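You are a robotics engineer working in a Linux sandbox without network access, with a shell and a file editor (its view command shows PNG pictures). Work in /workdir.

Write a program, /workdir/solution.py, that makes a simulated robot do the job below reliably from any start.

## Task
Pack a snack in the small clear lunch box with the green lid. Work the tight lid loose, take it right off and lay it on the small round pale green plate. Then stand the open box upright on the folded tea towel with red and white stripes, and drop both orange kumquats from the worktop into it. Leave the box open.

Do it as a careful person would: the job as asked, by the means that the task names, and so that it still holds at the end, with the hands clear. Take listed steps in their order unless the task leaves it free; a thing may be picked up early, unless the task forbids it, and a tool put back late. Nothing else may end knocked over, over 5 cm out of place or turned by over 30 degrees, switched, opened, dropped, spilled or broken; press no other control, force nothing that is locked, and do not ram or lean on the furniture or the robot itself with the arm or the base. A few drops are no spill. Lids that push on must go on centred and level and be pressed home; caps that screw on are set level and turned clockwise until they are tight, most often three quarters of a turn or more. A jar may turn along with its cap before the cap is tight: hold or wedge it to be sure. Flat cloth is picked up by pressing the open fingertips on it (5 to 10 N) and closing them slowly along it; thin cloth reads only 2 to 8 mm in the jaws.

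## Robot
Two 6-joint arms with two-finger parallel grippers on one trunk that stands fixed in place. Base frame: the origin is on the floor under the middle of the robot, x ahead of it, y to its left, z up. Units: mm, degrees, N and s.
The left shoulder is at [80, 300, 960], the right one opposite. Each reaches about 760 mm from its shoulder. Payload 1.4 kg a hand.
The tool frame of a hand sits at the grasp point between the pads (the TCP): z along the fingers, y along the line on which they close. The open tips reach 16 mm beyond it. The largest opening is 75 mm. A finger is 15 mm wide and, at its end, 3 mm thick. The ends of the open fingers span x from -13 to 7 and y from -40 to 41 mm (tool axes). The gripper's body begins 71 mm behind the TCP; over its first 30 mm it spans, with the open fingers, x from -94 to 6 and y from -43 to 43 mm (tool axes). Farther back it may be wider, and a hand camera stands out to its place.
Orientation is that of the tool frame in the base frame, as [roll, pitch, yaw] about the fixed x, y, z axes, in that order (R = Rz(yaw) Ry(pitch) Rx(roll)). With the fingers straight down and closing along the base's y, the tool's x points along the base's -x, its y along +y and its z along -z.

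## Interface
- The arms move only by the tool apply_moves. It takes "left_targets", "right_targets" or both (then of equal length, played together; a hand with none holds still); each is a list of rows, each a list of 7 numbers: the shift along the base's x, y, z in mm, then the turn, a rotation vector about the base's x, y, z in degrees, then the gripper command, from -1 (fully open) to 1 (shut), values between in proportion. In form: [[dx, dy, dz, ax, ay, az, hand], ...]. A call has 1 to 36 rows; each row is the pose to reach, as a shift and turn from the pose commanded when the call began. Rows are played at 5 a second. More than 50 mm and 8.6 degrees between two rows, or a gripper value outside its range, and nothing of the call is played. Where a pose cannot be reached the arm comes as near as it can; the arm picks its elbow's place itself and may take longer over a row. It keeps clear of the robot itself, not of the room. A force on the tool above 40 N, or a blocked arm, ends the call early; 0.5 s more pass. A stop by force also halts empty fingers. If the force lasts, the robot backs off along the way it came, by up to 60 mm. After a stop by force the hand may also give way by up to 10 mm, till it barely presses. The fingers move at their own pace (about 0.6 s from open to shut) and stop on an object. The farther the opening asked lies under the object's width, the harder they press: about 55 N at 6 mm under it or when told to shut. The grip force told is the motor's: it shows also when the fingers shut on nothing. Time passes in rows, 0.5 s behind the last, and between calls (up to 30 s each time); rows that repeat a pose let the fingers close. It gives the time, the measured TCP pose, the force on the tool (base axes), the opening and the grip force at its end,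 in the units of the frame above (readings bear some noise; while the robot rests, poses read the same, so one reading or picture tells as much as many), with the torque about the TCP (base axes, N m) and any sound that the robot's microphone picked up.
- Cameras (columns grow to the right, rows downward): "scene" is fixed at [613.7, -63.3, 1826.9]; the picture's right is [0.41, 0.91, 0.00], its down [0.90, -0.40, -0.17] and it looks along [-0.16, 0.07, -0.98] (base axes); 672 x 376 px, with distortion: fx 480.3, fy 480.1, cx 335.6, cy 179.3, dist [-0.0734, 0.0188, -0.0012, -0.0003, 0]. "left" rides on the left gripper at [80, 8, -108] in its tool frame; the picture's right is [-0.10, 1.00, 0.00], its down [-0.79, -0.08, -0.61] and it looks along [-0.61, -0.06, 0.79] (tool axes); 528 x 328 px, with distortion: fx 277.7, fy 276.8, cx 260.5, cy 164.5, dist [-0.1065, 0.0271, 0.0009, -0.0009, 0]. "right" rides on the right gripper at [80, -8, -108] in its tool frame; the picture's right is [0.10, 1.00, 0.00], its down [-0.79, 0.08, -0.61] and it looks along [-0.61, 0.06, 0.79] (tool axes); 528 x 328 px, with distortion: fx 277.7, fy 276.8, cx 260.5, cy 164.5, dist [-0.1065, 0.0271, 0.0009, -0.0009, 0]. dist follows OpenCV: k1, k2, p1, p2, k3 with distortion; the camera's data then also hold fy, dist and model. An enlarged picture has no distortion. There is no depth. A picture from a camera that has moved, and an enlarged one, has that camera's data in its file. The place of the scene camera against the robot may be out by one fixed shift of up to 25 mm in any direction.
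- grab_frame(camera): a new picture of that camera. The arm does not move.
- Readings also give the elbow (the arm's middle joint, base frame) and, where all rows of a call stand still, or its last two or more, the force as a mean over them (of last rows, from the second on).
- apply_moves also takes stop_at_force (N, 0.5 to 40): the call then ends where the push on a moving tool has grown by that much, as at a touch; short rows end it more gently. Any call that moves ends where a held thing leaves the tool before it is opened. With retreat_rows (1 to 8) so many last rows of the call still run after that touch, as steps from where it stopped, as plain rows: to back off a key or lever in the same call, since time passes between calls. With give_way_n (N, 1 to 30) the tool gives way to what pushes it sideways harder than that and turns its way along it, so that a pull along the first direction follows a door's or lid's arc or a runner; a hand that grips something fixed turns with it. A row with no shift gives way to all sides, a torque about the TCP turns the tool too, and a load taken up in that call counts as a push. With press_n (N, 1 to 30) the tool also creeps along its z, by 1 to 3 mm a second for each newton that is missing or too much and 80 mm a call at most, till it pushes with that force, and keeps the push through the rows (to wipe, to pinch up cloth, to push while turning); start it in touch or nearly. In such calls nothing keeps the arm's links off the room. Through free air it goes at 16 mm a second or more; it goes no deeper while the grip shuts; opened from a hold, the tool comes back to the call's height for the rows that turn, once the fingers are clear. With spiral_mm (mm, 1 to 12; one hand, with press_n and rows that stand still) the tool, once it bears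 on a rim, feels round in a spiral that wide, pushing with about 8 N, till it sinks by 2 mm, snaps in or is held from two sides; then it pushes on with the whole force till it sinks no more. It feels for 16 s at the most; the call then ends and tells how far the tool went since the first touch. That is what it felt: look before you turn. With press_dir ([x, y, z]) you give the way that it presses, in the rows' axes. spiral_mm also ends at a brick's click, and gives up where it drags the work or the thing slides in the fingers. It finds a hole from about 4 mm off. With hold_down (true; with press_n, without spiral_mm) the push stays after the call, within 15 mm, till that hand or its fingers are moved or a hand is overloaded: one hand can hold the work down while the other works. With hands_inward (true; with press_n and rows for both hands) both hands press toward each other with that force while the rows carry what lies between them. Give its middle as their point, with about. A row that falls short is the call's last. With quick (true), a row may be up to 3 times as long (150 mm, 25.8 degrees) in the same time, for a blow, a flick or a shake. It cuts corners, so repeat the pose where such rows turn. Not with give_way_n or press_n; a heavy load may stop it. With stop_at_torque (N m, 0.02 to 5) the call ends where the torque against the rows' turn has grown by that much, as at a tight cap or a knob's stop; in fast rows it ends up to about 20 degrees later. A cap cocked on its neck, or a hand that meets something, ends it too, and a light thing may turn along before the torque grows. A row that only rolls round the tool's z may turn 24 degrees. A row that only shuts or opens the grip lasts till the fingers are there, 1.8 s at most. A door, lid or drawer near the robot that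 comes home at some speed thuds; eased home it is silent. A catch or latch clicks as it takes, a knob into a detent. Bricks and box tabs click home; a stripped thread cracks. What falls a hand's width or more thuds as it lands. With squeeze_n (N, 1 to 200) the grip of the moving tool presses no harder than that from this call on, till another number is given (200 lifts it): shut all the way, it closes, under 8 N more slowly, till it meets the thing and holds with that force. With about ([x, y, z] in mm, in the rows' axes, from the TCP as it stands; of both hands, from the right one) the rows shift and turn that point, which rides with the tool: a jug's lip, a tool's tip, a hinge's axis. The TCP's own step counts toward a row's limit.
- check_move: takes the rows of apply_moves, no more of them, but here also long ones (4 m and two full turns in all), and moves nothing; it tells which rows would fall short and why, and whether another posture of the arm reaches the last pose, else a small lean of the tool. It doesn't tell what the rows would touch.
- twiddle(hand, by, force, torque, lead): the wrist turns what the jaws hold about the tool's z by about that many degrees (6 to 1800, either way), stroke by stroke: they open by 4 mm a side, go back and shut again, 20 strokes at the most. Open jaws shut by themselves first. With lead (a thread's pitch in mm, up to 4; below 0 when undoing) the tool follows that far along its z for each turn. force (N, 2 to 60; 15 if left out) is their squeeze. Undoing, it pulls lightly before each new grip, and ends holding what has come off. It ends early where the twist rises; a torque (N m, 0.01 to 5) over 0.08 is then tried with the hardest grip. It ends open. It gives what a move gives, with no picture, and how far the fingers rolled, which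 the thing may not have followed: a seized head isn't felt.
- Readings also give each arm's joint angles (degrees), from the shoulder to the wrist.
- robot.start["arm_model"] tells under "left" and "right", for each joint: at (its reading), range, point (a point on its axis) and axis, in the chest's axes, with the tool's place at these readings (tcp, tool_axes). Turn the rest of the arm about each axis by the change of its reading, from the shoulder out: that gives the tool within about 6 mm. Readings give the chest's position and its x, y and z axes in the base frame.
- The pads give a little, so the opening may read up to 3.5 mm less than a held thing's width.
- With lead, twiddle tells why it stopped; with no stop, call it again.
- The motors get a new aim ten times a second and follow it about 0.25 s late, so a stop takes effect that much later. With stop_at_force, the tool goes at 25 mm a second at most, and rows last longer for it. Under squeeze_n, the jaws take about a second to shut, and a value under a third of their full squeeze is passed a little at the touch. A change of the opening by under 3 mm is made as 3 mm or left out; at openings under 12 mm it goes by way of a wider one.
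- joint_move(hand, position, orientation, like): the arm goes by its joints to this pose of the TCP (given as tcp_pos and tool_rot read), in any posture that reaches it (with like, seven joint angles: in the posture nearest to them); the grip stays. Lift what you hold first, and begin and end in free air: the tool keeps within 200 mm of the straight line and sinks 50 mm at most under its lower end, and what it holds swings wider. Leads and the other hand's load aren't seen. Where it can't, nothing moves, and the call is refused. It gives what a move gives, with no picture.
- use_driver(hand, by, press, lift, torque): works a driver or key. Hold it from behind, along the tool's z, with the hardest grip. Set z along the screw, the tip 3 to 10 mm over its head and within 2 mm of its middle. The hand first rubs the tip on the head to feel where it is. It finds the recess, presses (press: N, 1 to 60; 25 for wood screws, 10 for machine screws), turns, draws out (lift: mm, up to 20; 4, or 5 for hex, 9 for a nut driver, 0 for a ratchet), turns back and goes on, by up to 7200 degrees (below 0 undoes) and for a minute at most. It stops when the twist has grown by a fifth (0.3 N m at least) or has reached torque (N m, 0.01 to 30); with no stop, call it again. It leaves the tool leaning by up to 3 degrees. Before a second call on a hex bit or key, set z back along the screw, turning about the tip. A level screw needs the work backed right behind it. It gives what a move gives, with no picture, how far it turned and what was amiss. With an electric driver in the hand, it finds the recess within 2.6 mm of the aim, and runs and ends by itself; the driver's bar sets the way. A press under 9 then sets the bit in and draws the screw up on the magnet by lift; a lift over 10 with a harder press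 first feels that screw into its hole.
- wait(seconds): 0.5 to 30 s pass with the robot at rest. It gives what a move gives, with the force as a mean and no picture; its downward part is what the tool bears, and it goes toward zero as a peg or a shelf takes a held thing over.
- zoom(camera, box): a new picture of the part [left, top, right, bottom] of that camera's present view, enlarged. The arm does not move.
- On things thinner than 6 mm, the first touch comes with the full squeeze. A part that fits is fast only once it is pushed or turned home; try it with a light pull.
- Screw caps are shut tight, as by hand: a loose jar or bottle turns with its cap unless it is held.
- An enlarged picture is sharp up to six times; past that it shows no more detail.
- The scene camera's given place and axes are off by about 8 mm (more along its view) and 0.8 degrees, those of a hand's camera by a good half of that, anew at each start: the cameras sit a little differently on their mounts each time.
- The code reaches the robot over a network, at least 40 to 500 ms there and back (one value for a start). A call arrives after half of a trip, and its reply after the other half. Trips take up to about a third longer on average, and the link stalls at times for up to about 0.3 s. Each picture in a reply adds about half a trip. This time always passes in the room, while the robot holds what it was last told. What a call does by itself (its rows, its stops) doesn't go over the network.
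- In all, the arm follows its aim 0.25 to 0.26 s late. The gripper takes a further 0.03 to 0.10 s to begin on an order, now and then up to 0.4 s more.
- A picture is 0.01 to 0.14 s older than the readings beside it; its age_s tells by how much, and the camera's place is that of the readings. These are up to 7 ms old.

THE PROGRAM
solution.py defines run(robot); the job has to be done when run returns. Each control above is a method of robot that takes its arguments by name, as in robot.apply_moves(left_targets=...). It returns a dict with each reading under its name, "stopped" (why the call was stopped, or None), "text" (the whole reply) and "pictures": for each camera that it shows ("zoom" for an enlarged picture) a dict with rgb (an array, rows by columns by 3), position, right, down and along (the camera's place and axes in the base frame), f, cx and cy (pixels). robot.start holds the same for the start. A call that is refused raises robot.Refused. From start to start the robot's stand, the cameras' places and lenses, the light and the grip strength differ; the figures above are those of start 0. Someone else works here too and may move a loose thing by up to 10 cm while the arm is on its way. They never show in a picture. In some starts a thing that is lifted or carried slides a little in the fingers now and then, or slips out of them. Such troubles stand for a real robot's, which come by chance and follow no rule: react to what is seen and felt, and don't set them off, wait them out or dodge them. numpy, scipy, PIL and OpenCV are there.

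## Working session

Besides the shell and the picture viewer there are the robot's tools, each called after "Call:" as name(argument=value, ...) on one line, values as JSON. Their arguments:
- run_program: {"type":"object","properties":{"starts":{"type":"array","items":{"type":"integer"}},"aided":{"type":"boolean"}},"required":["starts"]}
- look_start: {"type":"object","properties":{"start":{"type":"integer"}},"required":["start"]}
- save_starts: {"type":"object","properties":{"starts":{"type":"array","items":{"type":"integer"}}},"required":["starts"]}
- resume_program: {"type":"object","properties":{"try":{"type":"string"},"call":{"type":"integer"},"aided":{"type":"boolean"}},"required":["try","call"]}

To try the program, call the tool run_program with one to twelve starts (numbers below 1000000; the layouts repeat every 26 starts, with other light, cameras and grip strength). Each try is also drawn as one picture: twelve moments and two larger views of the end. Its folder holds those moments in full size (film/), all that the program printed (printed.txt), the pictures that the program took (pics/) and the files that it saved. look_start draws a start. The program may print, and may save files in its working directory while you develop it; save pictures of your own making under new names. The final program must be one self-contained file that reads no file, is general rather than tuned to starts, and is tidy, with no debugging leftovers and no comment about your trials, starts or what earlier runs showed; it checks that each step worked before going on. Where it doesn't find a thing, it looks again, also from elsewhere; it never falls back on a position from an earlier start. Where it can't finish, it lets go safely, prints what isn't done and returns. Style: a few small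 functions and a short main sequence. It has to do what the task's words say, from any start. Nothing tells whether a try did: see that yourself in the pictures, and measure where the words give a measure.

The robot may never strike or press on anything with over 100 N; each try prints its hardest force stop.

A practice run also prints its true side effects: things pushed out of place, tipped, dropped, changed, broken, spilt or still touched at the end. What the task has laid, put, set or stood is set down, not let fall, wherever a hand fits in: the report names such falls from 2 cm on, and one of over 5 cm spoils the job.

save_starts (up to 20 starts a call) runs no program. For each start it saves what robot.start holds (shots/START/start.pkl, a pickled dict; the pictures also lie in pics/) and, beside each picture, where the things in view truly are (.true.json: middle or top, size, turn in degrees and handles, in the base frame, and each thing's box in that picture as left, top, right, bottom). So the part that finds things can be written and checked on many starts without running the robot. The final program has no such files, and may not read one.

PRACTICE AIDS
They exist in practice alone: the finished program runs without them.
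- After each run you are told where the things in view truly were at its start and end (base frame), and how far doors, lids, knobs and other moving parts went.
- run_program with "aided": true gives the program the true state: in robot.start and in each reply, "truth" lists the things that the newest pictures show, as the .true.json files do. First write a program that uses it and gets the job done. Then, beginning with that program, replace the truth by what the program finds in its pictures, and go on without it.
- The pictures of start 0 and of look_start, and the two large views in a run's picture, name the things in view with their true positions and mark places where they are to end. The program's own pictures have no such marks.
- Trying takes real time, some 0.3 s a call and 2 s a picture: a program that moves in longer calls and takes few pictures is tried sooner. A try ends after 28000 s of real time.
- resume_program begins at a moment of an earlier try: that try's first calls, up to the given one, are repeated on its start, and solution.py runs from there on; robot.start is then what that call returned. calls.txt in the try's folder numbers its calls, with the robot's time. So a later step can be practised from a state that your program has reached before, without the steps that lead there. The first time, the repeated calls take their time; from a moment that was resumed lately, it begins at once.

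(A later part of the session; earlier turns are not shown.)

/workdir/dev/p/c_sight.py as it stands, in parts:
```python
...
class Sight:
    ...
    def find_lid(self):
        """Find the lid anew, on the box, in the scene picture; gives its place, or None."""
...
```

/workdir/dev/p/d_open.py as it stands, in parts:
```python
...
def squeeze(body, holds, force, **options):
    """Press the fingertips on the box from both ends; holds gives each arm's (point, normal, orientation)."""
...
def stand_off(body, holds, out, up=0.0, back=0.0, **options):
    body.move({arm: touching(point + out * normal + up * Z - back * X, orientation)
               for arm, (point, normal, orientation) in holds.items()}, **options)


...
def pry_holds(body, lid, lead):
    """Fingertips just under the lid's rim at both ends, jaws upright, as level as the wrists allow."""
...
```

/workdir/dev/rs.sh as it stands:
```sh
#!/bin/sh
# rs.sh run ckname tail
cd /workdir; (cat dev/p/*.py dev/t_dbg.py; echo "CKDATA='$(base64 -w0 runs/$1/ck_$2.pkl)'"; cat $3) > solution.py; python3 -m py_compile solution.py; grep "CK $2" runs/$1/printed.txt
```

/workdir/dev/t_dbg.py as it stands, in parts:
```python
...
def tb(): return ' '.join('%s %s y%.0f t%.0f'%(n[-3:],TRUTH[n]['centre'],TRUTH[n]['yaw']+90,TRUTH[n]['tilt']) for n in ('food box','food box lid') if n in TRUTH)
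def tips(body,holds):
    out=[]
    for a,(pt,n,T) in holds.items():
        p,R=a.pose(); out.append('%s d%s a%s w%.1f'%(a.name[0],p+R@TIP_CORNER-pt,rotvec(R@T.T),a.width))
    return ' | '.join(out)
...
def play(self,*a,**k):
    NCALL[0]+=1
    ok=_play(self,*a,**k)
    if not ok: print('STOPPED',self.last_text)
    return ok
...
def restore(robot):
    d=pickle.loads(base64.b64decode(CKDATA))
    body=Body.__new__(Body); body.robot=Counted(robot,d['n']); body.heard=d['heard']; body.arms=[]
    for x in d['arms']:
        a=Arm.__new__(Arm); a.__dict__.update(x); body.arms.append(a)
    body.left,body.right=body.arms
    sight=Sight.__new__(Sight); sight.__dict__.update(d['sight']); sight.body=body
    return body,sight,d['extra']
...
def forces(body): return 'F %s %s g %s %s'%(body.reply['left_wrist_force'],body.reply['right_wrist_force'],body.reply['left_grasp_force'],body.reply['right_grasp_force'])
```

```bash
cd /workdir && cat > dev/t2.py <<'E'
def ladder(body,sight,who,lead,Ps,speed=6):
    arms=[a for a in body.arms if a.name[0] in who]
    for P in Ps:
        H=pry_holds(body,sight.lid,lead)
        stand_off(body,H,10,within=2.5,opening=0)
        squeeze(body,H,2); squeeze(body,H,P); s=tips(body,H)
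        body.play({},dict.fromkeys(arms,22),least=speed); print('P',P,s,'\n     ',tips(body,H),forces(body))
        body.play({},dict.fromkeys(arms,0),least=1)
        stand_off(body,H,12,step=20)
        if 'pop' in body.heard: break
        if P%2==0: sight.find_lid()
    print(sight.find_lid(),tb())
def run(robot):
    body,sight,_=restore(robot)
    ladder(body,sight,WHO,LEAD,PS)
E
cp dev/t2.py dev/t3.py; echo "WHO,LEAD,PS='l',4,(5,6,7,8,9,10,12,14)" >> dev/t3.py; dev/rs.sh 017_start0 hover dev/t3.py
```

```text
CK hover call 32
```

Call:
resume_program(try="runs/017_start0", call=32, aided=true)

```text
start 0: the program ran to its end; ended at 133 s after 43 calls; force stops 0; side effects: none; picture: runs/020_start0/film.png
truly, at the start (base frame, mm): food box middle [620.0, -130.0, 903.0], turned -90.0 degrees; folded tea towel middle [660.0, 70.0, 878.0], turned -90.0 degrees; kumquat middle [530.0, -30.0, 883.0], turned -90.0 degrees; kumquat middle [529.0, 50.0, 883.0], turned -90.0 degrees; small plate middle [600.0, -330.0, 880.0], turned -90.0 degrees; food box lid middle [620.0, -130.0, 938.0], turned -90.0 degrees; peninsula top drawer middle [737.0, 118.0, 708.0], slid to 0.0 (shut 0.0, open 450.0); tumbler middle [845.0, 300.0, 925.0], turned -90.0 degrees
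truly, at the end (base frame, mm): food box middle [571.0, -129.0, 903.0], turned -90.0 degrees; folded tea towel middle [660.0, 70.0, 878.0], turned -90.0 degrees; kumquat middle [530.0, -30.0, 883.0], turned -90.0 degrees; kumquat middle [532.0, 53.0, 883.0], turned -90.0 degrees; food box lid middle [571.0, -129.0, 939.0], turned -90.0 degrees; small plate middle [600.0, -330.0, 880.0], turned -90.0 degrees; tumbler middle [835.0, 180.0, 925.0], turned -90.0 degrees; tumbler middle [845.0, 300.0, 925.0], turned -90.0 degrees
truly, parts that move: peninsula top drawer slides from 0 (shut) to 450 (open) mm: 0 at the start, 0 to 0 on the way, 0 at the end
P 5 l d[-2.6 -3.2  3.3] a[-0.2 -0.8 -0.9] w0.0 | r d[-3.   3.9 -0.6] a[0.1 0.4 1. ] w0.0 
      l d[-2.2 -3.2 -1.4] a[ 0.  -0.  -0.8] w21.4 | r d[-2.6  2.9 -0.9] a[0.1 0.5 0.8] w0.0 F [-0.6, 3.6, 1.5] [0.4, -3.9, -3.6] g 0.0 42.2
P 6 l d[-2.9 -3.6  5.1] a[-0.3 -0.8 -0.8] w0.0 | r d[-1.9  4.6  0. ] a[-0.1 -0.   1.1] w0.0 
      l d[-2.4 -3.  -1.4] a[ 0.3  0.3 -0.8] w22.1 | r d[-1.   3.7  0. ] a[-0.1 -0.   0.7] w0.0 F [-1.7, 5.8, 2.5] [-1.0, -6.0, -0.2] g 0.1 42.3
P 7 l d[-2.2 -3.1  3.3] a[-0.  -0.9 -0.9] w0.0 | r d[-4.4  5.5 -0.7] a[-0.2  0.1  1.7] w0.0 
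      l d[-1.  -2.8 -0.2] a[ 0.2 -0.1 -0.6] w21.4 | r d[-3.5  5.  -0.2] a[-0.2 -0.   1.5] w0.0 F [-1.0, 6.9, 0.8] [-2.2, -6.9, 2.1] g 0.1 42.7
P 8 l d[-4.5 -4.5  1.1] a[-0.  -0.6 -1.2] w0.0 | r d[-2.8  4.6 -1.1] a[-0.  -0.1  1.3] w0.0 
      l d[-4.2 -5.2 -1.3] a[ 0.2 -0.1 -1.1] w21.1 | r d[-1.9  3.8 -1.1] a[-0.  -0.1  0.9] w0.0 F [-1.0, 7.5, 2.0] [0.8, -6.9, -0.6] g 0.0 41.5
P 9 l d[-3.4 -3.9  0.5] a[ 0.1 -0.4 -0.9] w0.0 | r d[-2.5  6.2  2.2] a[-0.1 -0.2  1.3] w0.0 
      l d[-3.7 -4.7  0.4] a[ 0.4  0.1 -1.2] w21.6 | r d[-1.4  4.5  1.5] a[-0.  -0.1  0.8] w0.0 F [0.0, 8.1, -2.8] [0.9, -7.6, -0.5] g 0.1 41.9
    ['heard: pop'] 129.0
P 10 l d[-7.1 -5.   2.3] a[-0.1 -0.5 -1.6] w0.0 | r d[-1.9  5.2  0.4] a[-0.  -0.2  1.1] w0.0 
      l d[-7.2 -5.4 10.8] a[-1.  -2.1 -1.5] w21.8 | r d[-1.4  4.7  0.7] a[-0.  -0.3  0.9] w0.0 F [-1.4, 10.2, 1.7] [1.0, -9.4, -1.7] g 0.0 41.6
[ 567.4 -134.9  939.3   -1.2] box [571.0, -129.0, 903.0] y0 t0 lid [571.0, -129.0, 939.0] y0 t0
```

```bash
cd /workdir && ls . dev dev/p runs && wc -l dev/p/*.py && cat dev/p/a_core.py dev/p/b_body.py
```

```text
.:
__pycache__
dev
pics
runs
shots
solution.py
start0

dev:
c1.py
c2.py
c3.py
c4.py
cal_all.pkl
e1.py
e10.py
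e2.py
e3.py
e4.py
e5.py
e6.py
e7.py
e8.py
e9.py
f1.py
k1.py
k2.py
k3.py
k4.py
k5.py
k6.py
k7.py
kin.py
lib.py
m1.png
m2.png
mk.sh
mont.py
p
pics.py
rs.sh
t1.py
t2.py
t3.py
t_dbg.py
v.png
vis.py

dev/p:
a_core.py
b_body.py
c_sight.py
d_open.py

runs:
003_start0
004_start0
005_start0
006_start0
007_start0
008_start0
009_start0
010_start0
011_start0
012_start0
013_start0
014_start0
014_start1
014_start2
015_start0
015_start1
015_start2
016_start0
017_start0
018_start0
019_start0
020_start0
  168 dev/p/a_core.py
   54 dev/p/b_body.py
  194 dev/p/c_sight.py
   83 dev/p/d_open.py
  499 total
"""Opens the lunch box, lays its lid on the plate, stands the box on the towel and puts the kumquats in.

Units are mm, degrees and N. A pose is a pair (position, rotation matrix) in the base frame.
"""
import cv2
import numpy as np
from scipy.ndimage import map_coordinates
from scipy.optimize import least_squares

X, Y, Z = np.eye(3)
BOX = np.array([104.0, 144.0, 66.0])
LID = np.array([110.0, 150.0, 4.0])
PLATE_RADIUS, PLATE_HEIGHT = 80.0, 20.0
TOWEL = np.array([164.0, 158.0, 17.0])
KUMQUAT_RADIUS = 13.0

MAX_OPENING = 75.0
TIP = np.array([0.0, 0.0, 16.0])            # fingertips, in the tool frame
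TIP_CORNER = np.array([-7.0, 0.0, 16.0])    # their corner away from the camera
JOINTS = [0, 1, 3, 4, 5, 6]                 # the readings hold a dummy third joint
STIFFNESS = np.array([80.0, 80.0, 80.0, 10.0, 10.0, 10.0])  # N m per radian
STILL, MAX_LAG = 0.12, 2.5                  # joint angles: too small to bother with; most that friction holds back


class Failed(Exception):
    """A step that could not be done."""


# ---------------------------------------------------------------- geometry

def rot(vector):
    return cv2.Rodrigues(np.radians(np.asarray(vector, float)))[0]


def rotvec(matrix):
    return np.degrees(cv2.Rodrigues(matrix)[0][:, 0])


def aim(heading, tilt, roll=0.0):
    """Tool orientation: the fingers lean from straight down by tilt, toward heading."""
    return rot(heading * Z) @ rot((180 - tilt) * Y) @ rot(roll * Z)


def bearing(vector):
    return np.degrees(np.arctan2(vector[1], vector[0]))


def slab(size, radius):
    """Points that span a level slab with rounded edges, from the middle of its top."""
    angles = np.radians(np.arange(11.25, 360, 22.5))
    ring = np.c_[np.cos(angles), np.sin(angles)]
    corners = np.sign(ring) * (np.array(size[:2]) / 2 - radius)
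    bevel = 0.6 * radius
    levels = ((0, bevel), (-bevel, 0), (bevel - size[2], 0), (-size[2], bevel))
    return np.vstack([np.c_[corners + (radius - inset) * ring, np.full(len(ring), z)] for z, inset in levels])


def placed(points, place):
    """Points of a thing that stands at place = (x, y, z, yaw)."""
    return points @ rot(place[3] * Z).T + place[:3]


def outside(model, points):
    """How far each 2D point lies outside the convex hull of the model points."""
    hull = model[cv2.convexHull((model * 1000).astype(np.float32), returnPoints=False)[:, 0]]
    edges = np.roll(hull, -1, 0) - hull
    normals = np.c_[edges[:, 1], -edges[:, 0]] / (np.linalg.norm(edges, axis=1)[:, None] + 1e-12)
    return (points @ normals.T - (hull * normals).sum(1)).max(1)


def rectangle(points):
    """The place of the least rectangle round level points, with its long side along y; and its length."""
    centre, sides, angle = cv2.minAreaRect(points[:, :2].astype(np.float32))
    return np.r_[centre, points[0, 2], (angle + 90 * (sides[0] < sides[1])) % 180 - 90], max(sides)


def robust_fit(misfit, mean, root):
    """Values near mean (covariance root @ root.T) with the least misfit in pixels; also their covariance."""
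    unit = np.eye(root.shape[1])
    u = np.zeros(len(unit))
    for scale in (40, 20, 10, 5, 2.5, 1.2, 0.7, 0.7):
        r = misfit(mean + root @ u)
        slope = np.array([misfit(mean + root @ (u + 1e-3 * e)) - r for e in unit]).T * 1e3
        weight = 1 / (scale ** 2 + r ** 2)
        hessian = slope.T @ (slope * weight[:, None]) + unit
        u -= np.linalg.solve(hessian, slope.T @ (weight * r) + u)
    return mean + root @ u, root @ np.linalg.solve(hessian, root.T)


LID_SHAPE = slab([LID[0] - 0.5, LID[1], 6.5], 3.0)


# ---------------------------------------------------------------- arms

class Arm:
    """Kinematics of one arm, with what was last read from it and asked of it."""

    def __init__(self, start, name):
        model = start["arm_model"][name]
        self.name = name
        self.side = 1 if name == "left" else -1
        self.zero, self.limits, self.axes, self.points = (
            np.array(model[key], float)[JOINTS] for key in ("at", "range", "axis", "point"))
        self.points += start["chest position"]
        self.tool = np.add(model["tcp"], start["chest position"]), np.transpose(model["tool_axes"])
        self.offsets = np.zeros(6)      # true joint angles less their readings
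        self.lag = np.zeros((2, 6))     # how far a joint stops from its command, going down and going up
        self.read(start)
        self.command = self.joints.copy()
        self.opening = MAX_OPENING

    def read(self, reply):
        self.joints = np.array(reply[self.name + "_joint angles"], float)[JOINTS]
        self.width = reply[self.name + "_width"]

    def chain(self, joints):
        """Tool position and orientation, and each joint's axis and place."""
        turn, shift, axes, places = np.eye(3), np.zeros(3), [], []
        for axis, point, angle in zip(self.axes, self.points, joints - self.zero):
            axes.append(turn @ axis)
            places.append(turn @ point + shift)
            turn = turn @ rot(axis * angle)
            shift = places[-1] - turn @ point
        return turn @ self.tool[0] + shift, turn @ self.tool[1], np.array(axes), np.array(places)

    def pose(self):
        return self.chain(self.joints + self.offsets)[:2]

    def solve(self, position, orientation, spare=0.5):
        """Joint readings that bring the tool to a pose, or None if it is out of reach."""
        def miss(joints):
            p, r = self.chain(joints + self.offsets)[:2]
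            return np.r_[p - position, 3 * rotvec(r @ orientation.T)]
        fit = least_squares(miss, self.zero, bounds=(self.limits[:, 0] + spare, self.limits[:, 1] - spare))
        return fit.x if np.linalg.norm(fit.fun) < 0.5 else None

    def reach(self, position, orientation):
        joints = self.solve(position, orientation)
        if joints is None:
            raise Failed(f"the {self.name} hand cannot reach {np.round(position)}")
        return joints

    def miss(self, joints):
        """Distance of the tool from where these readings would put it."""
        return np.linalg.norm(self.chain(joints)[0] - self.chain(self.joints)[0])

    def command_for(self, joints):
        """The command that ends at these readings in spite of friction."""
        way = joints - self.joints
        lag = np.where(way > 0, self.lag[1], self.lag[0])
        return joints + np.where(abs(way) > STILL, lag, self.command - self.joints)

    def learn_lag(self, way):
        for i in np.flatnonzero(abs(way) > STILL):
            self.lag[int(way[i] > 0), i] = np.clip(self.command[i] - self.joints[i], -MAX_LAG, MAX_LAG)

    def wind_up(self, joints, force):
        """How far the soft joints must be driven past a posture to push with the fingertips."""
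        position, orientation, axes, places = self.chain(joints)
        torque = np.cross(axes, position + orientation @ TIP_CORNER - places) @ force / 1000
        return np.degrees(torque / STIFFNESS)

    def rows(self, command, opening, count):
        """Rows that take the joints evenly from the present command to a new one."""
        p0, r0 = self.chain(self.command)[:2]
        poses = [self.chain(q)[:2] for q in np.linspace(self.command, command, count + 1)[1:]]
        grips = 1 - 2 * np.linspace(self.opening, opening, count + 1)[1:] / MAX_OPENING
        return np.array([[*(p - p0), *rotvec(r @ r0.T), grip] for (p, r), grip in zip(poses, grips)])


class Body:
    """Both arms of the robot, moved by true poses."""

    def __init__(self, robot):
        self.robot = robot
        self.arms = self.left, self.right = [Arm(robot.start, name) for name in ("left", "right")]
        self.heard = ""

    def note(self, reply):
        self.heard += " ".join(line for line in reply["text"].splitlines() if line.startswith("heard"))
        return reply

    def play(self, commands, openings, step=30.0, least=1, **options):
        """Drive arms to joint commands and jaws to openings; tells whether the move ran to its end."""
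        goals = {arm: (commands.get(arm, arm.command), openings.get(arm, arm.opening))
                 for arm in self.arms if arm in commands or arm in openings}
        strides = np.abs(np.diff([arm.rows(*goal, 8) for arm, goal in goals.items()], axis=1, prepend=0))
        pace = max(np.linalg.norm(strides[..., :3], axis=2).max() / step,
                   np.linalg.norm(strides[..., 3:6], axis=2).max() / min(7.0, step / 3))
        count = max(least, int(8 * pace) + 1)
        if count > 35:
            half = {arm: (arm.command + goal[0]) / 2 for arm, goal in goals.items()}
            return self.play(half, openings, step, **options) and self.play(commands, {}, step, **options)
        targets = {}
        for arm, goal in goals.items():
            rows = arm.rows(*goal, count).tolist()
            targets[arm.name + "_targets"] = rows + rows[-1:]
            arm.command, arm.opening = goal
        reply = self.note(self.robot.apply_moves(**targets, **options))
        for arm in self.arms:
            arm.read(reply)
            if reply["stopped"]:
                arm.command = arm.joints.copy()
        return not reply["stopped"]

    def move(self, poses, opening=None, within=None, **options):
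        """Move hands to poses through free air; with within, go on till they are that near."""
        goals = {arm: arm.reach(*pose) for arm, pose in poses.items()}
        openings = {} if opening is None else dict.fromkeys(poses, opening)
        for _ in range(5):
            ways = {arm: goal - arm.joints for arm, goal in goals.items()}
            commands = {arm: arm.command_for(goal) for arm, goal in goals.items()}
            if not self.play(commands, openings, **options):
                raise Failed("a move was stopped")
            for arm in goals:
                arm.learn_lag(ways[arm])
            if within is None or all(arm.miss(goal) < within for arm, goal in goals.items()):
                break

    def jaws(self, arm, opening, squeeze=200, least=3):
        self.play({}, {arm: opening}, least=least, squeeze_n=squeeze)
        return arm.width
```

```bash
cd /workdir && cat dev/p/c_sight.py dev/p/d_open.py
```

```text
# ---------------------------------------------------------------- pictures

BLEED = 0.4  # pixels by which a bright thing spreads over a dark ground


def lens(picture):
    matrix = np.array([[picture["f"], 0, picture["cx"]], [0, picture.get("fy", picture["f"]), picture["cy"]], [0, 0, 1]])
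    return matrix, np.array(picture.get("dist", np.zeros(5)), float)


def rays(picture, pixels):
    """Pixels as points on the plane one unit in front of the camera."""
    return cv2.undistortPointsIter(np.reshape(pixels, (-1, 1, 2)).astype(float), *lens(picture),
                                   None, None, (3, 20, 1e-6))[:, 0]


def sample(picture, seen):
    """The colours along rays; NaN outside the picture."""
    pixels = cv2.projectPoints(np.c_[seen, np.ones(len(seen))], np.zeros(3), np.zeros(3), *lens(picture))[0][:, 0]
    return np.stack([map_coordinates(plane, pixels.T[::-1], order=1, cval=np.nan) for plane in smooth(picture)], -1)


def smooth(picture):
    return cv2.split(cv2.GaussianBlur(picture["rgb"].astype(np.float32), (0, 0), 0.7))


def lid_colour(picture):
    red, green, blue = smooth(picture)
    score = green - np.maximum(red, blue)
    return score, (score > 0.2 * (green + 8)) & (score > 12)


def patches(mask, least):
    """The connected parts of a mask with at least so many pixels, each as a mask."""
    mask = cv2.morphologyEx(mask.astype(np.uint8), cv2.MORPH_OPEN, np.ones((3, 3)))
    count, labels, stats, _ = cv2.connectedComponentsWithStats(mask)
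    return [labels == i for i in range(1, count) if stats[i, cv2.CC_STAT_AREA] >= least]


def outline(score, patch, count=70):
    """Points on the edge of a patch, put to a fraction of a pixel where the score falls to half."""
    contours = cv2.findContours(patch.astype(np.uint8), cv2.RETR_EXTERNAL, cv2.CHAIN_APPROX_NONE)[0]
    points = max(contours, key=len)[:, 0].astype(float)
    along = np.roll(points, -3, 0) - np.roll(points, 3, 0)
    normals = np.c_[-along[:, 1], along[:, 0]] / (np.linalg.norm(along, axis=1)[:, None] + 1e-9)
    keep = np.flatnonzero((points > 5).all(1) & (points < np.array(patch.shape[::-1]) - 6).all(1))
    keep = keep[::max(1, len(keep) // count)]
    steps = np.arange(-4, 4.01, 0.25)
    across = (points[keep, None] + normals[keep, None] * steps[:, None]).astype(np.float32)
    profile = cv2.remap(score, across[..., 0], across[..., 1], cv2.INTER_LINEAR)
    low, high = profile[:, -4:].mean(1)[:, None], profile[:, 2:10].max(1)[:, None] * 0.96
    share = np.clip((profile - low) / np.maximum(high - low, 1), 0, 1)
    share[np.arange(len(steps)) < share.argmax(1)[:, None]] = 1
    return points[keep] + normals[keep] * (share.sum(1) * 0.25 - 4.125 - BLEED)[:, None]


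class Sight:
    """The cameras, and a running estimate of how far they and the joints are from their readings.

    Each picture of the lid, whose size is known, refines that estimate together with the lid's place.
    """

    OFFSETS = {"left": np.r_[0:6], "right": np.r_[6:12]}
    MOUNTS = {"left": np.r_[12:18], "right": np.r_[18:24], "scene": np.r_[24:30]}
    PLAY, PLACE = np.r_[30:36], np.r_[36:40]
    DOUBT = np.r_[[0.8, 1, 1.2, 2, 2, 2.5] * 2, [4.5, 4.5, 4.5, 0.45, 0.45, 0.45] * 2, 15, 15, 15, 0.05, 0.05, 0.6,
                  0.25, 0.06, 0.06, 0.1, 0.3, 0.25, 60, 60, 60, 20]
    DRIFT = 0.08

    def __init__(self, body):
        self.body = body
        self.mounts = {}
        for name, picture in body.robot.start["pictures"].items():
            position, axes = picture["position"], np.c_[picture["right"], picture["down"], picture["along"]]
            if name != "scene":
                tool, turn = getattr(body, name).tool
                position, axes = turn.T @ (position - tool), turn.T @ axes
            self.mounts[name] = position, rot(rotvec(axes))
        self.state = np.zeros(len(self.DOUBT))
        self.spread = np.diag(self.DOUBT ** 2)

    @property
    def lid(self):
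        return self.state[self.PLACE].copy()

    @property
    def worktop(self):
        return self.lid[2] - LID[2] - BOX[2]

    def grab(self, camera):
        return self.body.note(self.body.robot.grab_frame(camera=camera))["pictures"][camera]

    def camera(self, name, state=None):
        """True position and axes of a camera."""
        state = self.state if state is None else state
        mount = state[self.MOUNTS[name]]
        position, axes = self.mounts[name][0] + mount[:3], rot(mount[3:]) @ self.mounts[name][1]
        if name == "scene":
            return position, axes
        arm = getattr(self.body, name)
        tool, turn = arm.chain(arm.joints + state[self.OFFSETS[name]] + state[self.PLAY])[:2]
        return tool + turn @ position, turn @ axes

    def view(self, name, points, state=None):
        position, axes = self.camera(name, state)
        seen = (points - position) @ axes
        return seen[:, :2] / np.maximum(seen[:, 2:], 1)

    def on_level(self, name, seen, height):
        """Where rays of a camera meet a level plane."""
        position, axes = self.camera(name)
        ways = np.c_[seen, np.ones(len(seen))] @ axes.T
        return position + ways * ((height - position[2]) / np.minimum(ways[:, 2], -1e-3))[:, None]

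    def forget(self, part, value, doubt):
        self.spread[part, :] = self.spread[:, part] = 0
        self.spread[part, part] = np.square(doubt)
        self.state[part] = value

    def take_in(self, name, picture, seen):
        """Refine the estimate with the lid's outline as a camera saw it; tells whether it fitted."""
        def misfit(state):
            return outside(self.view(name, placed(LID_SHAPE, state[self.PLACE]), state), seen) * picture["f"]

        self.forget(self.PLAY, 0, self.DOUBT[self.PLAY])
        if name in self.OFFSETS:
            self.spread[self.OFFSETS[name], self.OFFSETS[name]] += self.DRIFT ** 2
        state, spread = robust_fit(misfit, self.state, np.linalg.cholesky(self.spread))
        self.last = misfit(state)
        if np.mean(abs(misfit(state)) < 1.2) < 0.55:
            return False
        self.state, self.spread = state, (spread + spread.T) / 2
        for arm in self.body.arms:
            arm.offsets = state[self.OFFSETS[arm.name]]
        return True

    def refine(self, name):
        """Look at the lid, where it is thought to be, with a hand's camera."""
        picture = self.grab(name)
        score, mask = lid_colour(picture)
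        expected = self.view(name, placed(LID_SHAPE, self.lid))
        near = [patch for patch in patches(mask, 150)
                if outside(expected, rays(picture, np.argwhere(patch).mean(0)[::-1]))[0] < 0.15]
        return bool(near) and self.take_in(
            name, picture, rays(picture, outline(score, max(near, key=lambda patch: score[patch].sum()))))

    def register(self):
        """Tie the scene camera to the lid, whose distance is told by its size."""
        picture = self.grab("scene")
        score, mask = lid_colour(picture)
        eye = self.camera("scene")[0]
        for patch in sorted(patches(mask, 400), key=lambda patch: -score[patch].sum())[:1]:
            seen = rays(picture, outline(score, patch))
            place, length = rectangle(self.on_level("scene", seen, eye[2] - 1000))
            self.state[self.PLACE] = np.r_[eye + (place[:3] - eye) * LID[1] / length, place[3]]
            return self.take_in("scene", picture, seen)
        return False

    def fit(self, name, picture, seen, shape, guess):
        """The level place of a shape that best matches an outline, and the outline's misfit in pixels."""
        def misfit(place):
            return outside(self.view(name, placed(shape, place)), seen) * picture["f"]
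        place = robust_fit(misfit, guess, np.diag([40.0, 40, 0, 20])[:, [0, 1, 3]])[0]
        return place, misfit(place)

    def find_lid(self):
        """Find the lid anew, on the box, in the scene picture; gives its place, or None."""
        picture = self.grab("scene")
        score, mask = lid_colour(picture)
        for patch in sorted(patches(mask, 400), key=lambda patch: -score[patch].sum())[:2]:
            seen = rays(picture, outline(score, patch))
            place, misfit = self.fit("scene", picture, seen, LID_SHAPE,
                                     rectangle(self.on_level("scene", seen, self.lid[2]))[0])
            if np.mean(abs(misfit) < 1.2) > 0.55:
                self.forget(self.PLACE[[0, 1, 3]], place[[0, 1, 3]], [2.0, 2.0, 1.0])
                return place
        return None

    def front_edge(self):
        """The x of the worktop's front edge: where the dark top begins, on the robot's side of the box."""
        picture = self.grab("scene")
        xs, ys = self.lid[0] + np.arange(-260.0, -30), self.lid[1] + np.arange(-350.0, 450, 4)
        grid = np.stack([*np.meshgrid(xs, ys), np.full((len(ys), len(xs)), self.worktop)], -1)
        grey = np.log(10 + sample(picture, self.view("scene", grid.reshape(-1, 3))).mean(1)).reshape(len(ys), -1)
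        steps = np.nan_to_num(grey[:, :-6] - grey[:, 6:]).clip(-0.5, 0.5)
        return xs[3 + steps.mean(0).argmax()]

    def vantage(self, arm, target, orientation, distance):
        """The tool pose with this orientation from which the hand's camera sees target above the fingers."""
        position, axes = self.mounts[arm.name]
        ray = orientation @ axes @ [0, -0.32, 0.95]
        return target - distance * ray - orientation @ position, orientation


# ---------------------------------------------------------------- opening the box

def rest(body, *arms):
    """Bring hands up and back, out of the scene camera's way."""
    body.move({arm: (np.array([340.0, 310 * arm.side, 1030]), aim(0, 30)) for arm in arms or body.arms})


def calibrate(body):
    """Look at the lid from several sides with each hand, to learn where the hands truly are."""
    for _ in range(3):
        for arm in body.arms:
            arm.offsets = np.zeros(6)
        sight = Sight(body)
        if not sight.register():
            continue
        good = []
        for arm in body.arms:
            for turn, tilt, roll in ((-25, 65, -90), (0, 55, 0), (25, 55, 0), (15, 70, 90)):
                heading = bearing(sight.lid[:3] - arm.points[0]) - turn * arm.side
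                pose = sight.vantage(arm, sight.lid[:3], aim(heading, tilt, roll * arm.side), 280)
                if arm.solve(*pose, spare=3) is not None:
                    body.move({arm: pose}, opening=0)
                    good += [arm] * sight.refine(arm.name)
            rest(body, arm)
        before, after = sight.lid, sight.find_lid()
        if after is not None and np.linalg.norm(after - before) < 4 and min(map(good.count, body.arms)) >= 3:
            return sight
    raise Failed("the box with the green lid was not seen well enough")


def end_wall(lid, arm, along, below):
    """A point on the box's end wall on this arm's side, and the wall's outward normal."""
    point = placed(np.array([along, arm.side * BOX[1] / 2, -LID[2] - below]), lid)
    return point, rot(lid[3] * Z) @ Y * arm.side


def touching(point, orientation):
    """The tool pose that puts the fingertips' corner at a point."""
    return point - orientation @ TIP_CORNER, orientation


def squeeze(body, holds, force, **options):
    """Press the fingertips on the box from both ends; holds gives each arm's (point, normal, orientation)."""
    commands = {}
    for arm, (point, normal, orientation) in holds.items():
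        joints = arm.reach(*touching(point, orientation))
        commands[arm] = arm.command_for(joints + arm.wind_up(joints, -force * normal))
    if not body.play(commands, {}, step=12, **options):
        raise Failed("the squeeze on the box was stopped")


def stand_off(body, holds, out, up=0.0, back=0.0, **options):
    body.move({arm: touching(point + out * normal + up * Z - back * X, orientation)
               for arm, (point, normal, orientation) in holds.items()}, **options)


def drag_box(body, lid, goal):
    """Slide the box from one place to another between the fingertips of both hands."""
    def holds(place):
        return {arm: (*end_wall(place, arm, -8, 22), aim(lid[3] - 55 * arm.side, 55)) for arm in body.arms}

    stand_off(body, holds(lid), 30, 75, 20, opening=0)
    stand_off(body, holds(lid), 16, within=3)
    squeeze(body, holds(lid), 4)
    squeeze(body, holds(goal), 4)
    stand_off(body, holds(goal), 18, 4, step=12)
    stand_off(body, holds(goal), 35, 75, 25)


def pry_holds(body, lid, lead):
    """Fingertips just under the lid's rim at both ends, jaws upright, as level as the wrists allow."""
    holds = {}
    for arm, toe in zip(body.arms, (68, 60)):
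        point, normal = end_wall(lid, arm, 24 - BOX[0] / 2, 11)
        for tilt in range(94, 78, -1):
            roll = (lead - (tilt - 90) * np.sin(np.radians(toe))) / np.cos(np.radians(toe))
            orientation = aim(lid[3] - toe * arm.side, tilt, (90 - roll) * arm.side)
            if arm.solve(*touching(point, orientation), spare=3) is not None:
                break
        holds[arm] = point, normal, orientation
    return holds
```

```bash
cd /workdir && for f in dev/t_dbg.py dev/mk.sh dev/rs.sh dev/t1.py dev/t2.py dev/k4.py dev/pics.py dev/lib.py; do echo "#### $f"; cat $f; done
```

```text
#### dev/t_dbg.py


np.set_printoptions(precision=1,suppress=True,linewidth=200)
_grab=Sight.grab
TRUTH={}
def grab(self,camera):
    r=self.body.note(self.body.robot.grab_frame(camera=camera))
    for t in r.get('truth',[]):
        if 'centre' in t: TRUTH[t['name']]=t
    return r['pictures'][camera]
Sight.grab=grab
def tb(): return ' '.join('%s %s y%.0f t%.0f'%(n[-3:],TRUTH[n]['centre'],TRUTH[n]['yaw']+90,TRUTH[n]['tilt']) for n in ('food box','food box lid') if n in TRUTH)
def tips(body,holds):
    out=[]
    for a,(pt,n,T) in holds.items():
        p,R=a.pose(); out.append('%s d%s a%s w%.1f'%(a.name[0],p+R@TIP_CORNER-pt,rotvec(R@T.T),a.width))
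    return ' | '.join(out)
_play=Body.play
NCALL=[0]
def play(self,*a,**k):
    NCALL[0]+=1
    ok=_play(self,*a,**k)
    if not ok: print('STOPPED',self.last_text)
    return ok
Body.play=play
_note=Body.note
def note(self,r):
    self.last_text=r['stopped']; self.reply=r
    h=[l for l in r['text'].splitlines() if l.startswith('heard')]
    if h: print('   ',h,r.get('time'))
    return _note(self,r)
Body.note=note
import pickle,base64
class Counted:
    def __init__(s,r,n=0): s.r=r; s.n=n; s.start=r.start; s.Refused=r.Refused
    def __getattr__(s,k):
        f=getattr(s.r,k)
        def g(**kw):
            s.n+=1; return f(**kw)
        return g
def ck(name,body,sight,**extra):
    d=dict(arms=[dict(a.__dict__) for a in body.arms],heard=body.heard,sight={k:v for k,v in sight.__dict__.items() if k!='body'},extra=extra,n=body.robot.n)
    pickle.dump(d,open('ck_%s.pkl'%name,'wb')); print('CK',name,'call',body.robot.n)
def restore(robot):
    d=pickle.loads(base64.b64decode(CKDATA))
    body=Body.__new__(Body); body.robot=Counted(robot,d['n']); body.heard=d['heard']; body.arms=[]
    for x in d['arms']:
        a=Arm.__new__(Arm); a.__dict__.update(x); body.arms.append(a)
    body.left,body.right=body.arms
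    sight=Sight.__new__(Sight); sight.__dict__.update(d['sight']); sight.body=body
    return body,sight,d['extra']
def zoom_tip(body,cam):
    body.robot.zoom(camera=cam,box=[200,85,330,175])
def forces(body): return 'F %s %s g %s %s'%(body.reply['left_wrist_force'],body.reply['right_wrist_force'],body.reply['left_grasp_force'],body.reply['right_grasp_force'])
#### dev/mk.sh
#!/bin/sh
cd /workdir; cat dev/p/*.py "$@" > solution.py; python3 -m py_compile solution.py
#### dev/rs.sh
#!/bin/sh
# rs.sh run ckname tail
cd /workdir; (cat dev/p/*.py dev/t_dbg.py; echo "CKDATA='$(base64 -w0 runs/$1/ck_$2.pkl)'"; cat $3) > solution.py; python3 -m py_compile solution.py; grep "CK $2" runs/$1/printed.txt
#### dev/t1.py
def run(robot):
    body=Body(Counted(robot)); rest(body); sight=calibrate(body); ck('cal',body,sight)
    print('lid',sight.lid,tb(),'\n',sight.state[:30])
    edge=sight.front_edge(); lid=sight.lid; goal=np.r_[edge+2+BOX[0]/2,lid[1],lid[2],0]
    print('edge',edge)
    drag_box(body,lid,goal)
    lid=sight.find_lid(); print('goal',goal,'lid',lid,tb())
    H=pry_holds(body,lid,4)
    stand_off(body,H,30,55,20)
    for a in body.arms: print(a.name,sight.refine(a.name),np.median(abs(sight.last)).round(2),sight.lid,a.offsets)
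    ck('hover',body,sight)
    for lead in (4,):
        H=pry_holds(body,sight.lid,lead)
        stand_off(body,H,14,-4,within=2)
        H={a:(p-4*Z,n,T) for a,(p,n,T) in H.items()}
        squeeze(body,H,3); squeeze(body,H,12); print('P',tips(body,H),forces(body))
        for w in (4,8,12,16,20,24,28):
            body.play({},dict.fromkeys(body.arms,w),least=2); print(w,tips(body,H),forces(body))
            if w in (12,20,28): zoom_tip(body,'left'); zoom_tip(body,'right')
        sight.grab('scene'); print(tb())
#### dev/t2.py
def ladder(body,sight,who,lead,Ps,speed=6):
    arms=[a for a in body.arms if a.name[0] in who]
    for P in Ps:
        H=pry_holds(body,sight.lid,lead)
        stand_off(body,H,10,within=2.5,opening=0)
        squeeze(body,H,2); squeeze(body,H,P); s=tips(body,H)
        body.play({},dict.fromkeys(arms,22),least=speed); print('P',P,s,'\n     ',tips(body,H),forces(body))
        body.play({},dict.fromkeys(arms,0),least=1)
        stand_off(body,H,12,step=20)
        if 'pop' in body.heard: break
        if P%2==0: sight.find_lid()
    print(sight.find_lid(),tb())
def run(robot):
    body,sight,_=restore(robot)
    ladder(body,sight,WHO,LEAD,PS)
#### dev/k4.py
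import sys,pickle,time,json,glob
sys.path.insert(0,'dev')
exec(''.join(open('dev/p/'+f).read() for f in ('a_core.py','b_body.py','c_sight.py')))
import lib
np.set_printoptions(precision=1,suppress=True,linewidth=200)
class Rb:
    def __init__(s,k): s.start=pickle.load(open(f'shots/{k}/start.pkl','rb'))
    def grab_frame(s,camera): return s.start
def truth(k): return json.load(open(glob.glob(f'shots/{k}/pics/*scene.true.json')[0]))['things']
if __name__=='__main__':
  for k in range(26):
    b=Body(Rb(k)); s=Sight(b); s.register(); g=s.lid
    t=[t for t in truth(k) if t['name']=='food box lid'][0]['centre']
    e=g-np.r_[t[:2],940,0]
    print(k,e,np.median(abs(s.last)).round(2),s.front_edge()-e[0], s.find_lid()-g)
#### dev/pics.py
import sys,glob,numpy as np,cv2
from PIL import Image
sys.path.insert(0,'/workdir/dev')
from mont import mont
import argparse
ap=argparse.ArgumentParser(); ap.add_argument('files',nargs='+'); ap.add_argument('-c',type=int,default=3); ap.add_argument('-s',type=float,default=1); ap.add_argument('-g',type=float,default=0.7); ap.add_argument('-o',default='/workdir/dev/v.png'); ap.add_argument('--flip',action='store_true')
a=ap.parse_args()
ims=[]
for f in a.files:
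    i=np.array(Image.open(f).convert('RGB'))
    i=(255*(i/255.)**a.g).astype(np.uint8)
    if a.flip and ('left' in f or 'right' in f): i=i[::-1,::-1]
    if a.s!=1: i=cv2.resize(i,None,fx=a.s,fy=a.s,interpolation=cv2.INTER_CUBIC if a.s>1 else cv2.INTER_AREA)
    ims.append(i.copy())
mont(ims,a.c,a.o,[f.split('/')[-1][:-4] if len({g.split('/')[1] for g in a.files})==1 else f.split('/')[1][:14]+' '+f.split('/')[-1][:-4] for f in a.files])
#### dev/lib.py
import numpy as np, cv2
from scipy.spatial.transform import Rotation as Rot
def frame(z,y):
    z=np.array(z,float); z/=np.linalg.norm(z); y=np.array(y,float); y-=z*(y@z); y/=np.linalg.norm(y)
    return np.c_[np.cross(y,z),y,z]
class Arm:
    def __init__(s,robot,name):
        s.robot=robot; s.name=name; s.read(robot.start); s.p=s.mp.copy(); s.R=s.mR.copy(); s.g=-1
    def read(s,r):
        n=s.name; s.r=r
        s.mp=np.array(r[n+'_tcp_pos']); s.mR=Rot.from_euler('xyz',r[n+'_tool_rot'],degrees=True).as_matrix()
        s.F=np.array(r[n+'_wrist_force']); s.w=r[n+'_width']
    def go(s,p=None,R=None,g=None,step=35,astep=7,hold=0,tag='',**kw):
        p=s.p if p is None else np.array(p,float); R=s.R if R is None else R; g=s.g if g is None else g
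        d=p-s.p; rv=np.degrees(Rot.from_matrix(R@s.R.T).as_rotvec())
        n=int(max(1,np.ceil(np.linalg.norm(d)/step),np.ceil(np.linalg.norm(rv)/astep)))
        rows=[[*(d*k/n),*(rv*k/n),g] for k in range(1,n+1)]
        rows+= [rows[-1]]*hold
        r=s.robot.apply_moves(**{s.name+'_targets':[[float(x) for x in row] for row in rows]},**kw)
        s.p=p; s.R=R; s.g=g; s.read(r)
        print(tag,s.name,'cmd',np.round(p,1),'err',np.round(s.mp-p,1),'aerr',np.round(np.degrees(Rot.from_matrix(s.mR@R.T).as_rotvec()),1),'F',s.F,'w',s.w,'stop',r['stopped'],'pics',list(r['pictures']))
        return r
def thing(r,name):
    return [t for t in r['truth'] if t['name']==name]
def aim(az,tilt,roll=0):
    """tool z leans by tilt from straight down toward azimuth az; roll about z"""
    R=Rot.from_euler('z',az,degrees=True).as_matrix()@Rot.from_euler('y',-tilt,degrees=True).as_matrix()@np.diag([-1.,1,-1])
    return R@Rot.from_euler('z',roll,degrees=True).as_matrix()
def project(pic,P):
    d=np.atleast_2d(P)-pic['position']; c=np.c_[d@pic['right'],d@pic['down'],d@pic['along']]
    K=np.array([[pic['f'],0,pic['cx']],[0,pic.get('fy',pic['f']),pic['cy']],[0,0,1]])
    return cv2.projectPoints(c,np.zeros(3),np.zeros(3),K,np.array(pic.get('dist',np.zeros(5)),float))[0][:,0]
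def zoom_at(robot,P,half=56,cam='scene'):
    u,v=project(robot.start['pictures']['scene'],P)[0]
    return robot.zoom(camera=cam,box=[int(u-half),int(v-half*.75),int(u+half),int(v+half*.75)])
def show(robot,tag='',cam='scene'):
    r=robot.grab_frame(camera=cam)
    print(tag,[(t['name'],t['centre'],t['yaw'],t['tilt']) for t in r.get('truth',[]) if 'box' in t['name']])
    return r
def both(L,Rr,l,r,n=4,hold=0,tag='',**kw):
    """l, r: dicts with p,R,g"""
    T={}
    for a,t in ((L,l),(Rr,r)):
        p=np.array(t.get('p',a.p),float); R=t.get('R',a.R); g=t.get('g',a.g)
        d=p-a.p; rv=np.degrees(Rot.from_matrix(R@a.R.T).as_rotvec())
        rows=[[float(x) for x in [*(d*k/n),*(rv*k/n),g]] for k in range(1,n+1)]
        T[a.name+'_targets']=rows+[rows[-1]]*hold; a.p=p; a.R=R; a.g=g
    res=L.robot.apply_moves(**T,**kw)
    for s in (L,Rr):
        s.read(res)
        print(tag,s.name[0],'at',s.mp,'err',np.round(s.mp-s.p,1),'aerr',np.round(np.degrees(Rot.from_matrix(s.mR@s.R.T).as_rotvec()),1),'F',s.F,'w',s.w,res[s.name+'_grasp_force'],res['stopped'] or '')
    extra=[x for x in res['text'].split('\n') if not x.startswith(('left','right','time','chest'))]
    if extra: print(extra)
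    return res
from scipy.optimize import least_squares
KJ=np.array([80,80,1e9,80,10,10,10.])
class Kin:
    def __init__(s,robot,name):
        s.m=m=robot.start['arm_model'][name]; s.ch=np.array(robot.start['chest position'])
        s.ax=np.array(m['axis'],float); s.pt=np.array(m['point'],float); s.idx=[0,1,3,4,5,6]
    def fk(s,q):
        R=np.eye(3); t=np.zeros(3); A=np.zeros((7,3)); P=np.zeros((7,3))
        for i in s.idx:
            A[i]=R@s.ax[i]; P[i]=R@s.pt[i]+t+s.ch
            Ri=cv2.Rodrigues(s.ax[i]/np.linalg.norm(s.ax[i])*np.radians(q[i]-s.m['at'][i]))[0]
            t=t+R@(s.pt[i]-Ri@s.pt[i]); R=R@Ri
        return R@s.m['tcp']+t+s.ch, R@np.array(s.m['tool_axes']).T, A, P
    def ik(s,p,R):
        q=np.array(s.m['at'],float); lo,hi=np.array(s.m['range'])[s.idx].T
        def res(x):
            q[s.idx]=x; T,B=s.fk(q)[:2]
            return np.r_[T-p,200*cv2.Rodrigues(B@R.T)[0][:,0]]
        r=least_squares(res,q[s.idx],bounds=(lo,hi)); q[s.idx]=r.x
        return q.copy(),np.linalg.norm(r.fun)
    def loaded(s,p,R,F,at):
        q,e=s.ik(p,R); _,_,A,P=s.fk(q)
        tau=np.cross(A,p+R@at-P)@F/1000
        T,B=s.fk(q+np.degrees(tau/KJ))[:2]
        return T,Rot.from_matrix(B).as_matrix()
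def spreader(side,az,t,lead):
    # side=+1: right hand, pushes toward +y
    az,t=np.radians([az*side,t]); z=np.array([np.cos(az)*np.sin(t),np.sin(az)*np.sin(t),-np.cos(t)])
    n=np.array([0,side,0.]); up=np.cross(z,n); up*=np.sign(up[2]); up/=np.linalg.norm(up)
    x=np.cross(up*side,z)
    a=np.arcsin(np.sin(np.radians(lead))/(x@n))
    up=up*np.cos(a)-x*np.sin(a)
    return frame(z,up*side)
import io,contextlib
def quiet(): return contextlib.redirect_stdout(io.StringIO())
def spreader2(side,az,t,lead,flip=-1):
    az,t=np.radians([az*side,t]); z=np.array([np.cos(az)*np.sin(t),np.sin(az)*np.sin(t),-np.cos(t)])
    n=np.array([0,side,0.]); up=np.cross(z,n); up*=np.sign(up[2]); up/=np.linalg.norm(up)
    x=np.cross(up,z); x*=np.sign(x@n)
    a=np.arcsin(np.sin(np.radians(lead))/(x@n))
    up=up*np.cos(a)-x*np.sin(a)
    return frame(z,up*side*flip)
def hand_pts(w=0):
    P=[]
    for x in np.linspace(-100,8,12):
        for s in (-1,1):
            for z in (-71,-85,-101): P.append([x,s*45,z])
            P.append([x,s*(w/2+32),-68])
    for f in np.linspace(0,1,8):
        for x0,x1 in ((-8,-90),(6,8)):
            for s in (-1,1): P.append([x0+(x1-x0)*f,s*(w/2+3+29*f**1.3),16-84*f])
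    for a in np.radians(np.arange(0,360,30)):
        for z in (-110,-140,-170,-200,-230): P.append([-44+32*np.cos(a),32*np.sin(a),z])
    for d in np.array(np.meshgrid([-12,12],[-20,20],[-12,12])).T.reshape(-1,3): P.append(np.array([80,0,-108])+d)
    return np.array(P)
def setup(robot):
    L=Arm(robot,'left'); Rr=Arm(robot,'right'); L.k=Kin(robot,'left'); Rr.k=Kin(robot,'right'); L.s=-1; Rr.s=1
    return L,Rr
def dual(L,Rr,f,n=None,hold=0,**kw):
    t=[f(a) for a in (L,Rr)]
    if n is None:
        n=int(max(max(np.linalg.norm(x.get('p',a.p)-a.p)/30,np.degrees(Rot.from_matrix(x.get('R',a.R)@a.R.T).magnitude())/6) for x,a in zip(t,(L,Rr))))+1
    with quiet(): r=both(L,Rr,*t,n=n,hold=hold,**kw)
    if r['stopped']: print('STOP',r['stopped'])
    extra=[x for x in r['text'].split('\n') if not x.startswith(('left','right','time','chest'))]
    if extra: print(extra)
    return r
def push(a,F,tip,d=(0,0,0),**kw):
    p,R=a.k.loaded(a.P+d,a.T,np.array(F,float),tip); return dict(p=p,R=R,**kw)
def state(tag,L,Rr,tip):
    print(tag,' | '.join('%s %s %s F%s w%.1f'%(a.name[0],np.round(a.mp+a.mR@tip-a.c,1),np.round(np.degrees(Rot.from_matrix(a.mR@a.T.T).as_rotvec()),1),a.F,a.w) for a in (L,Rr)))
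```

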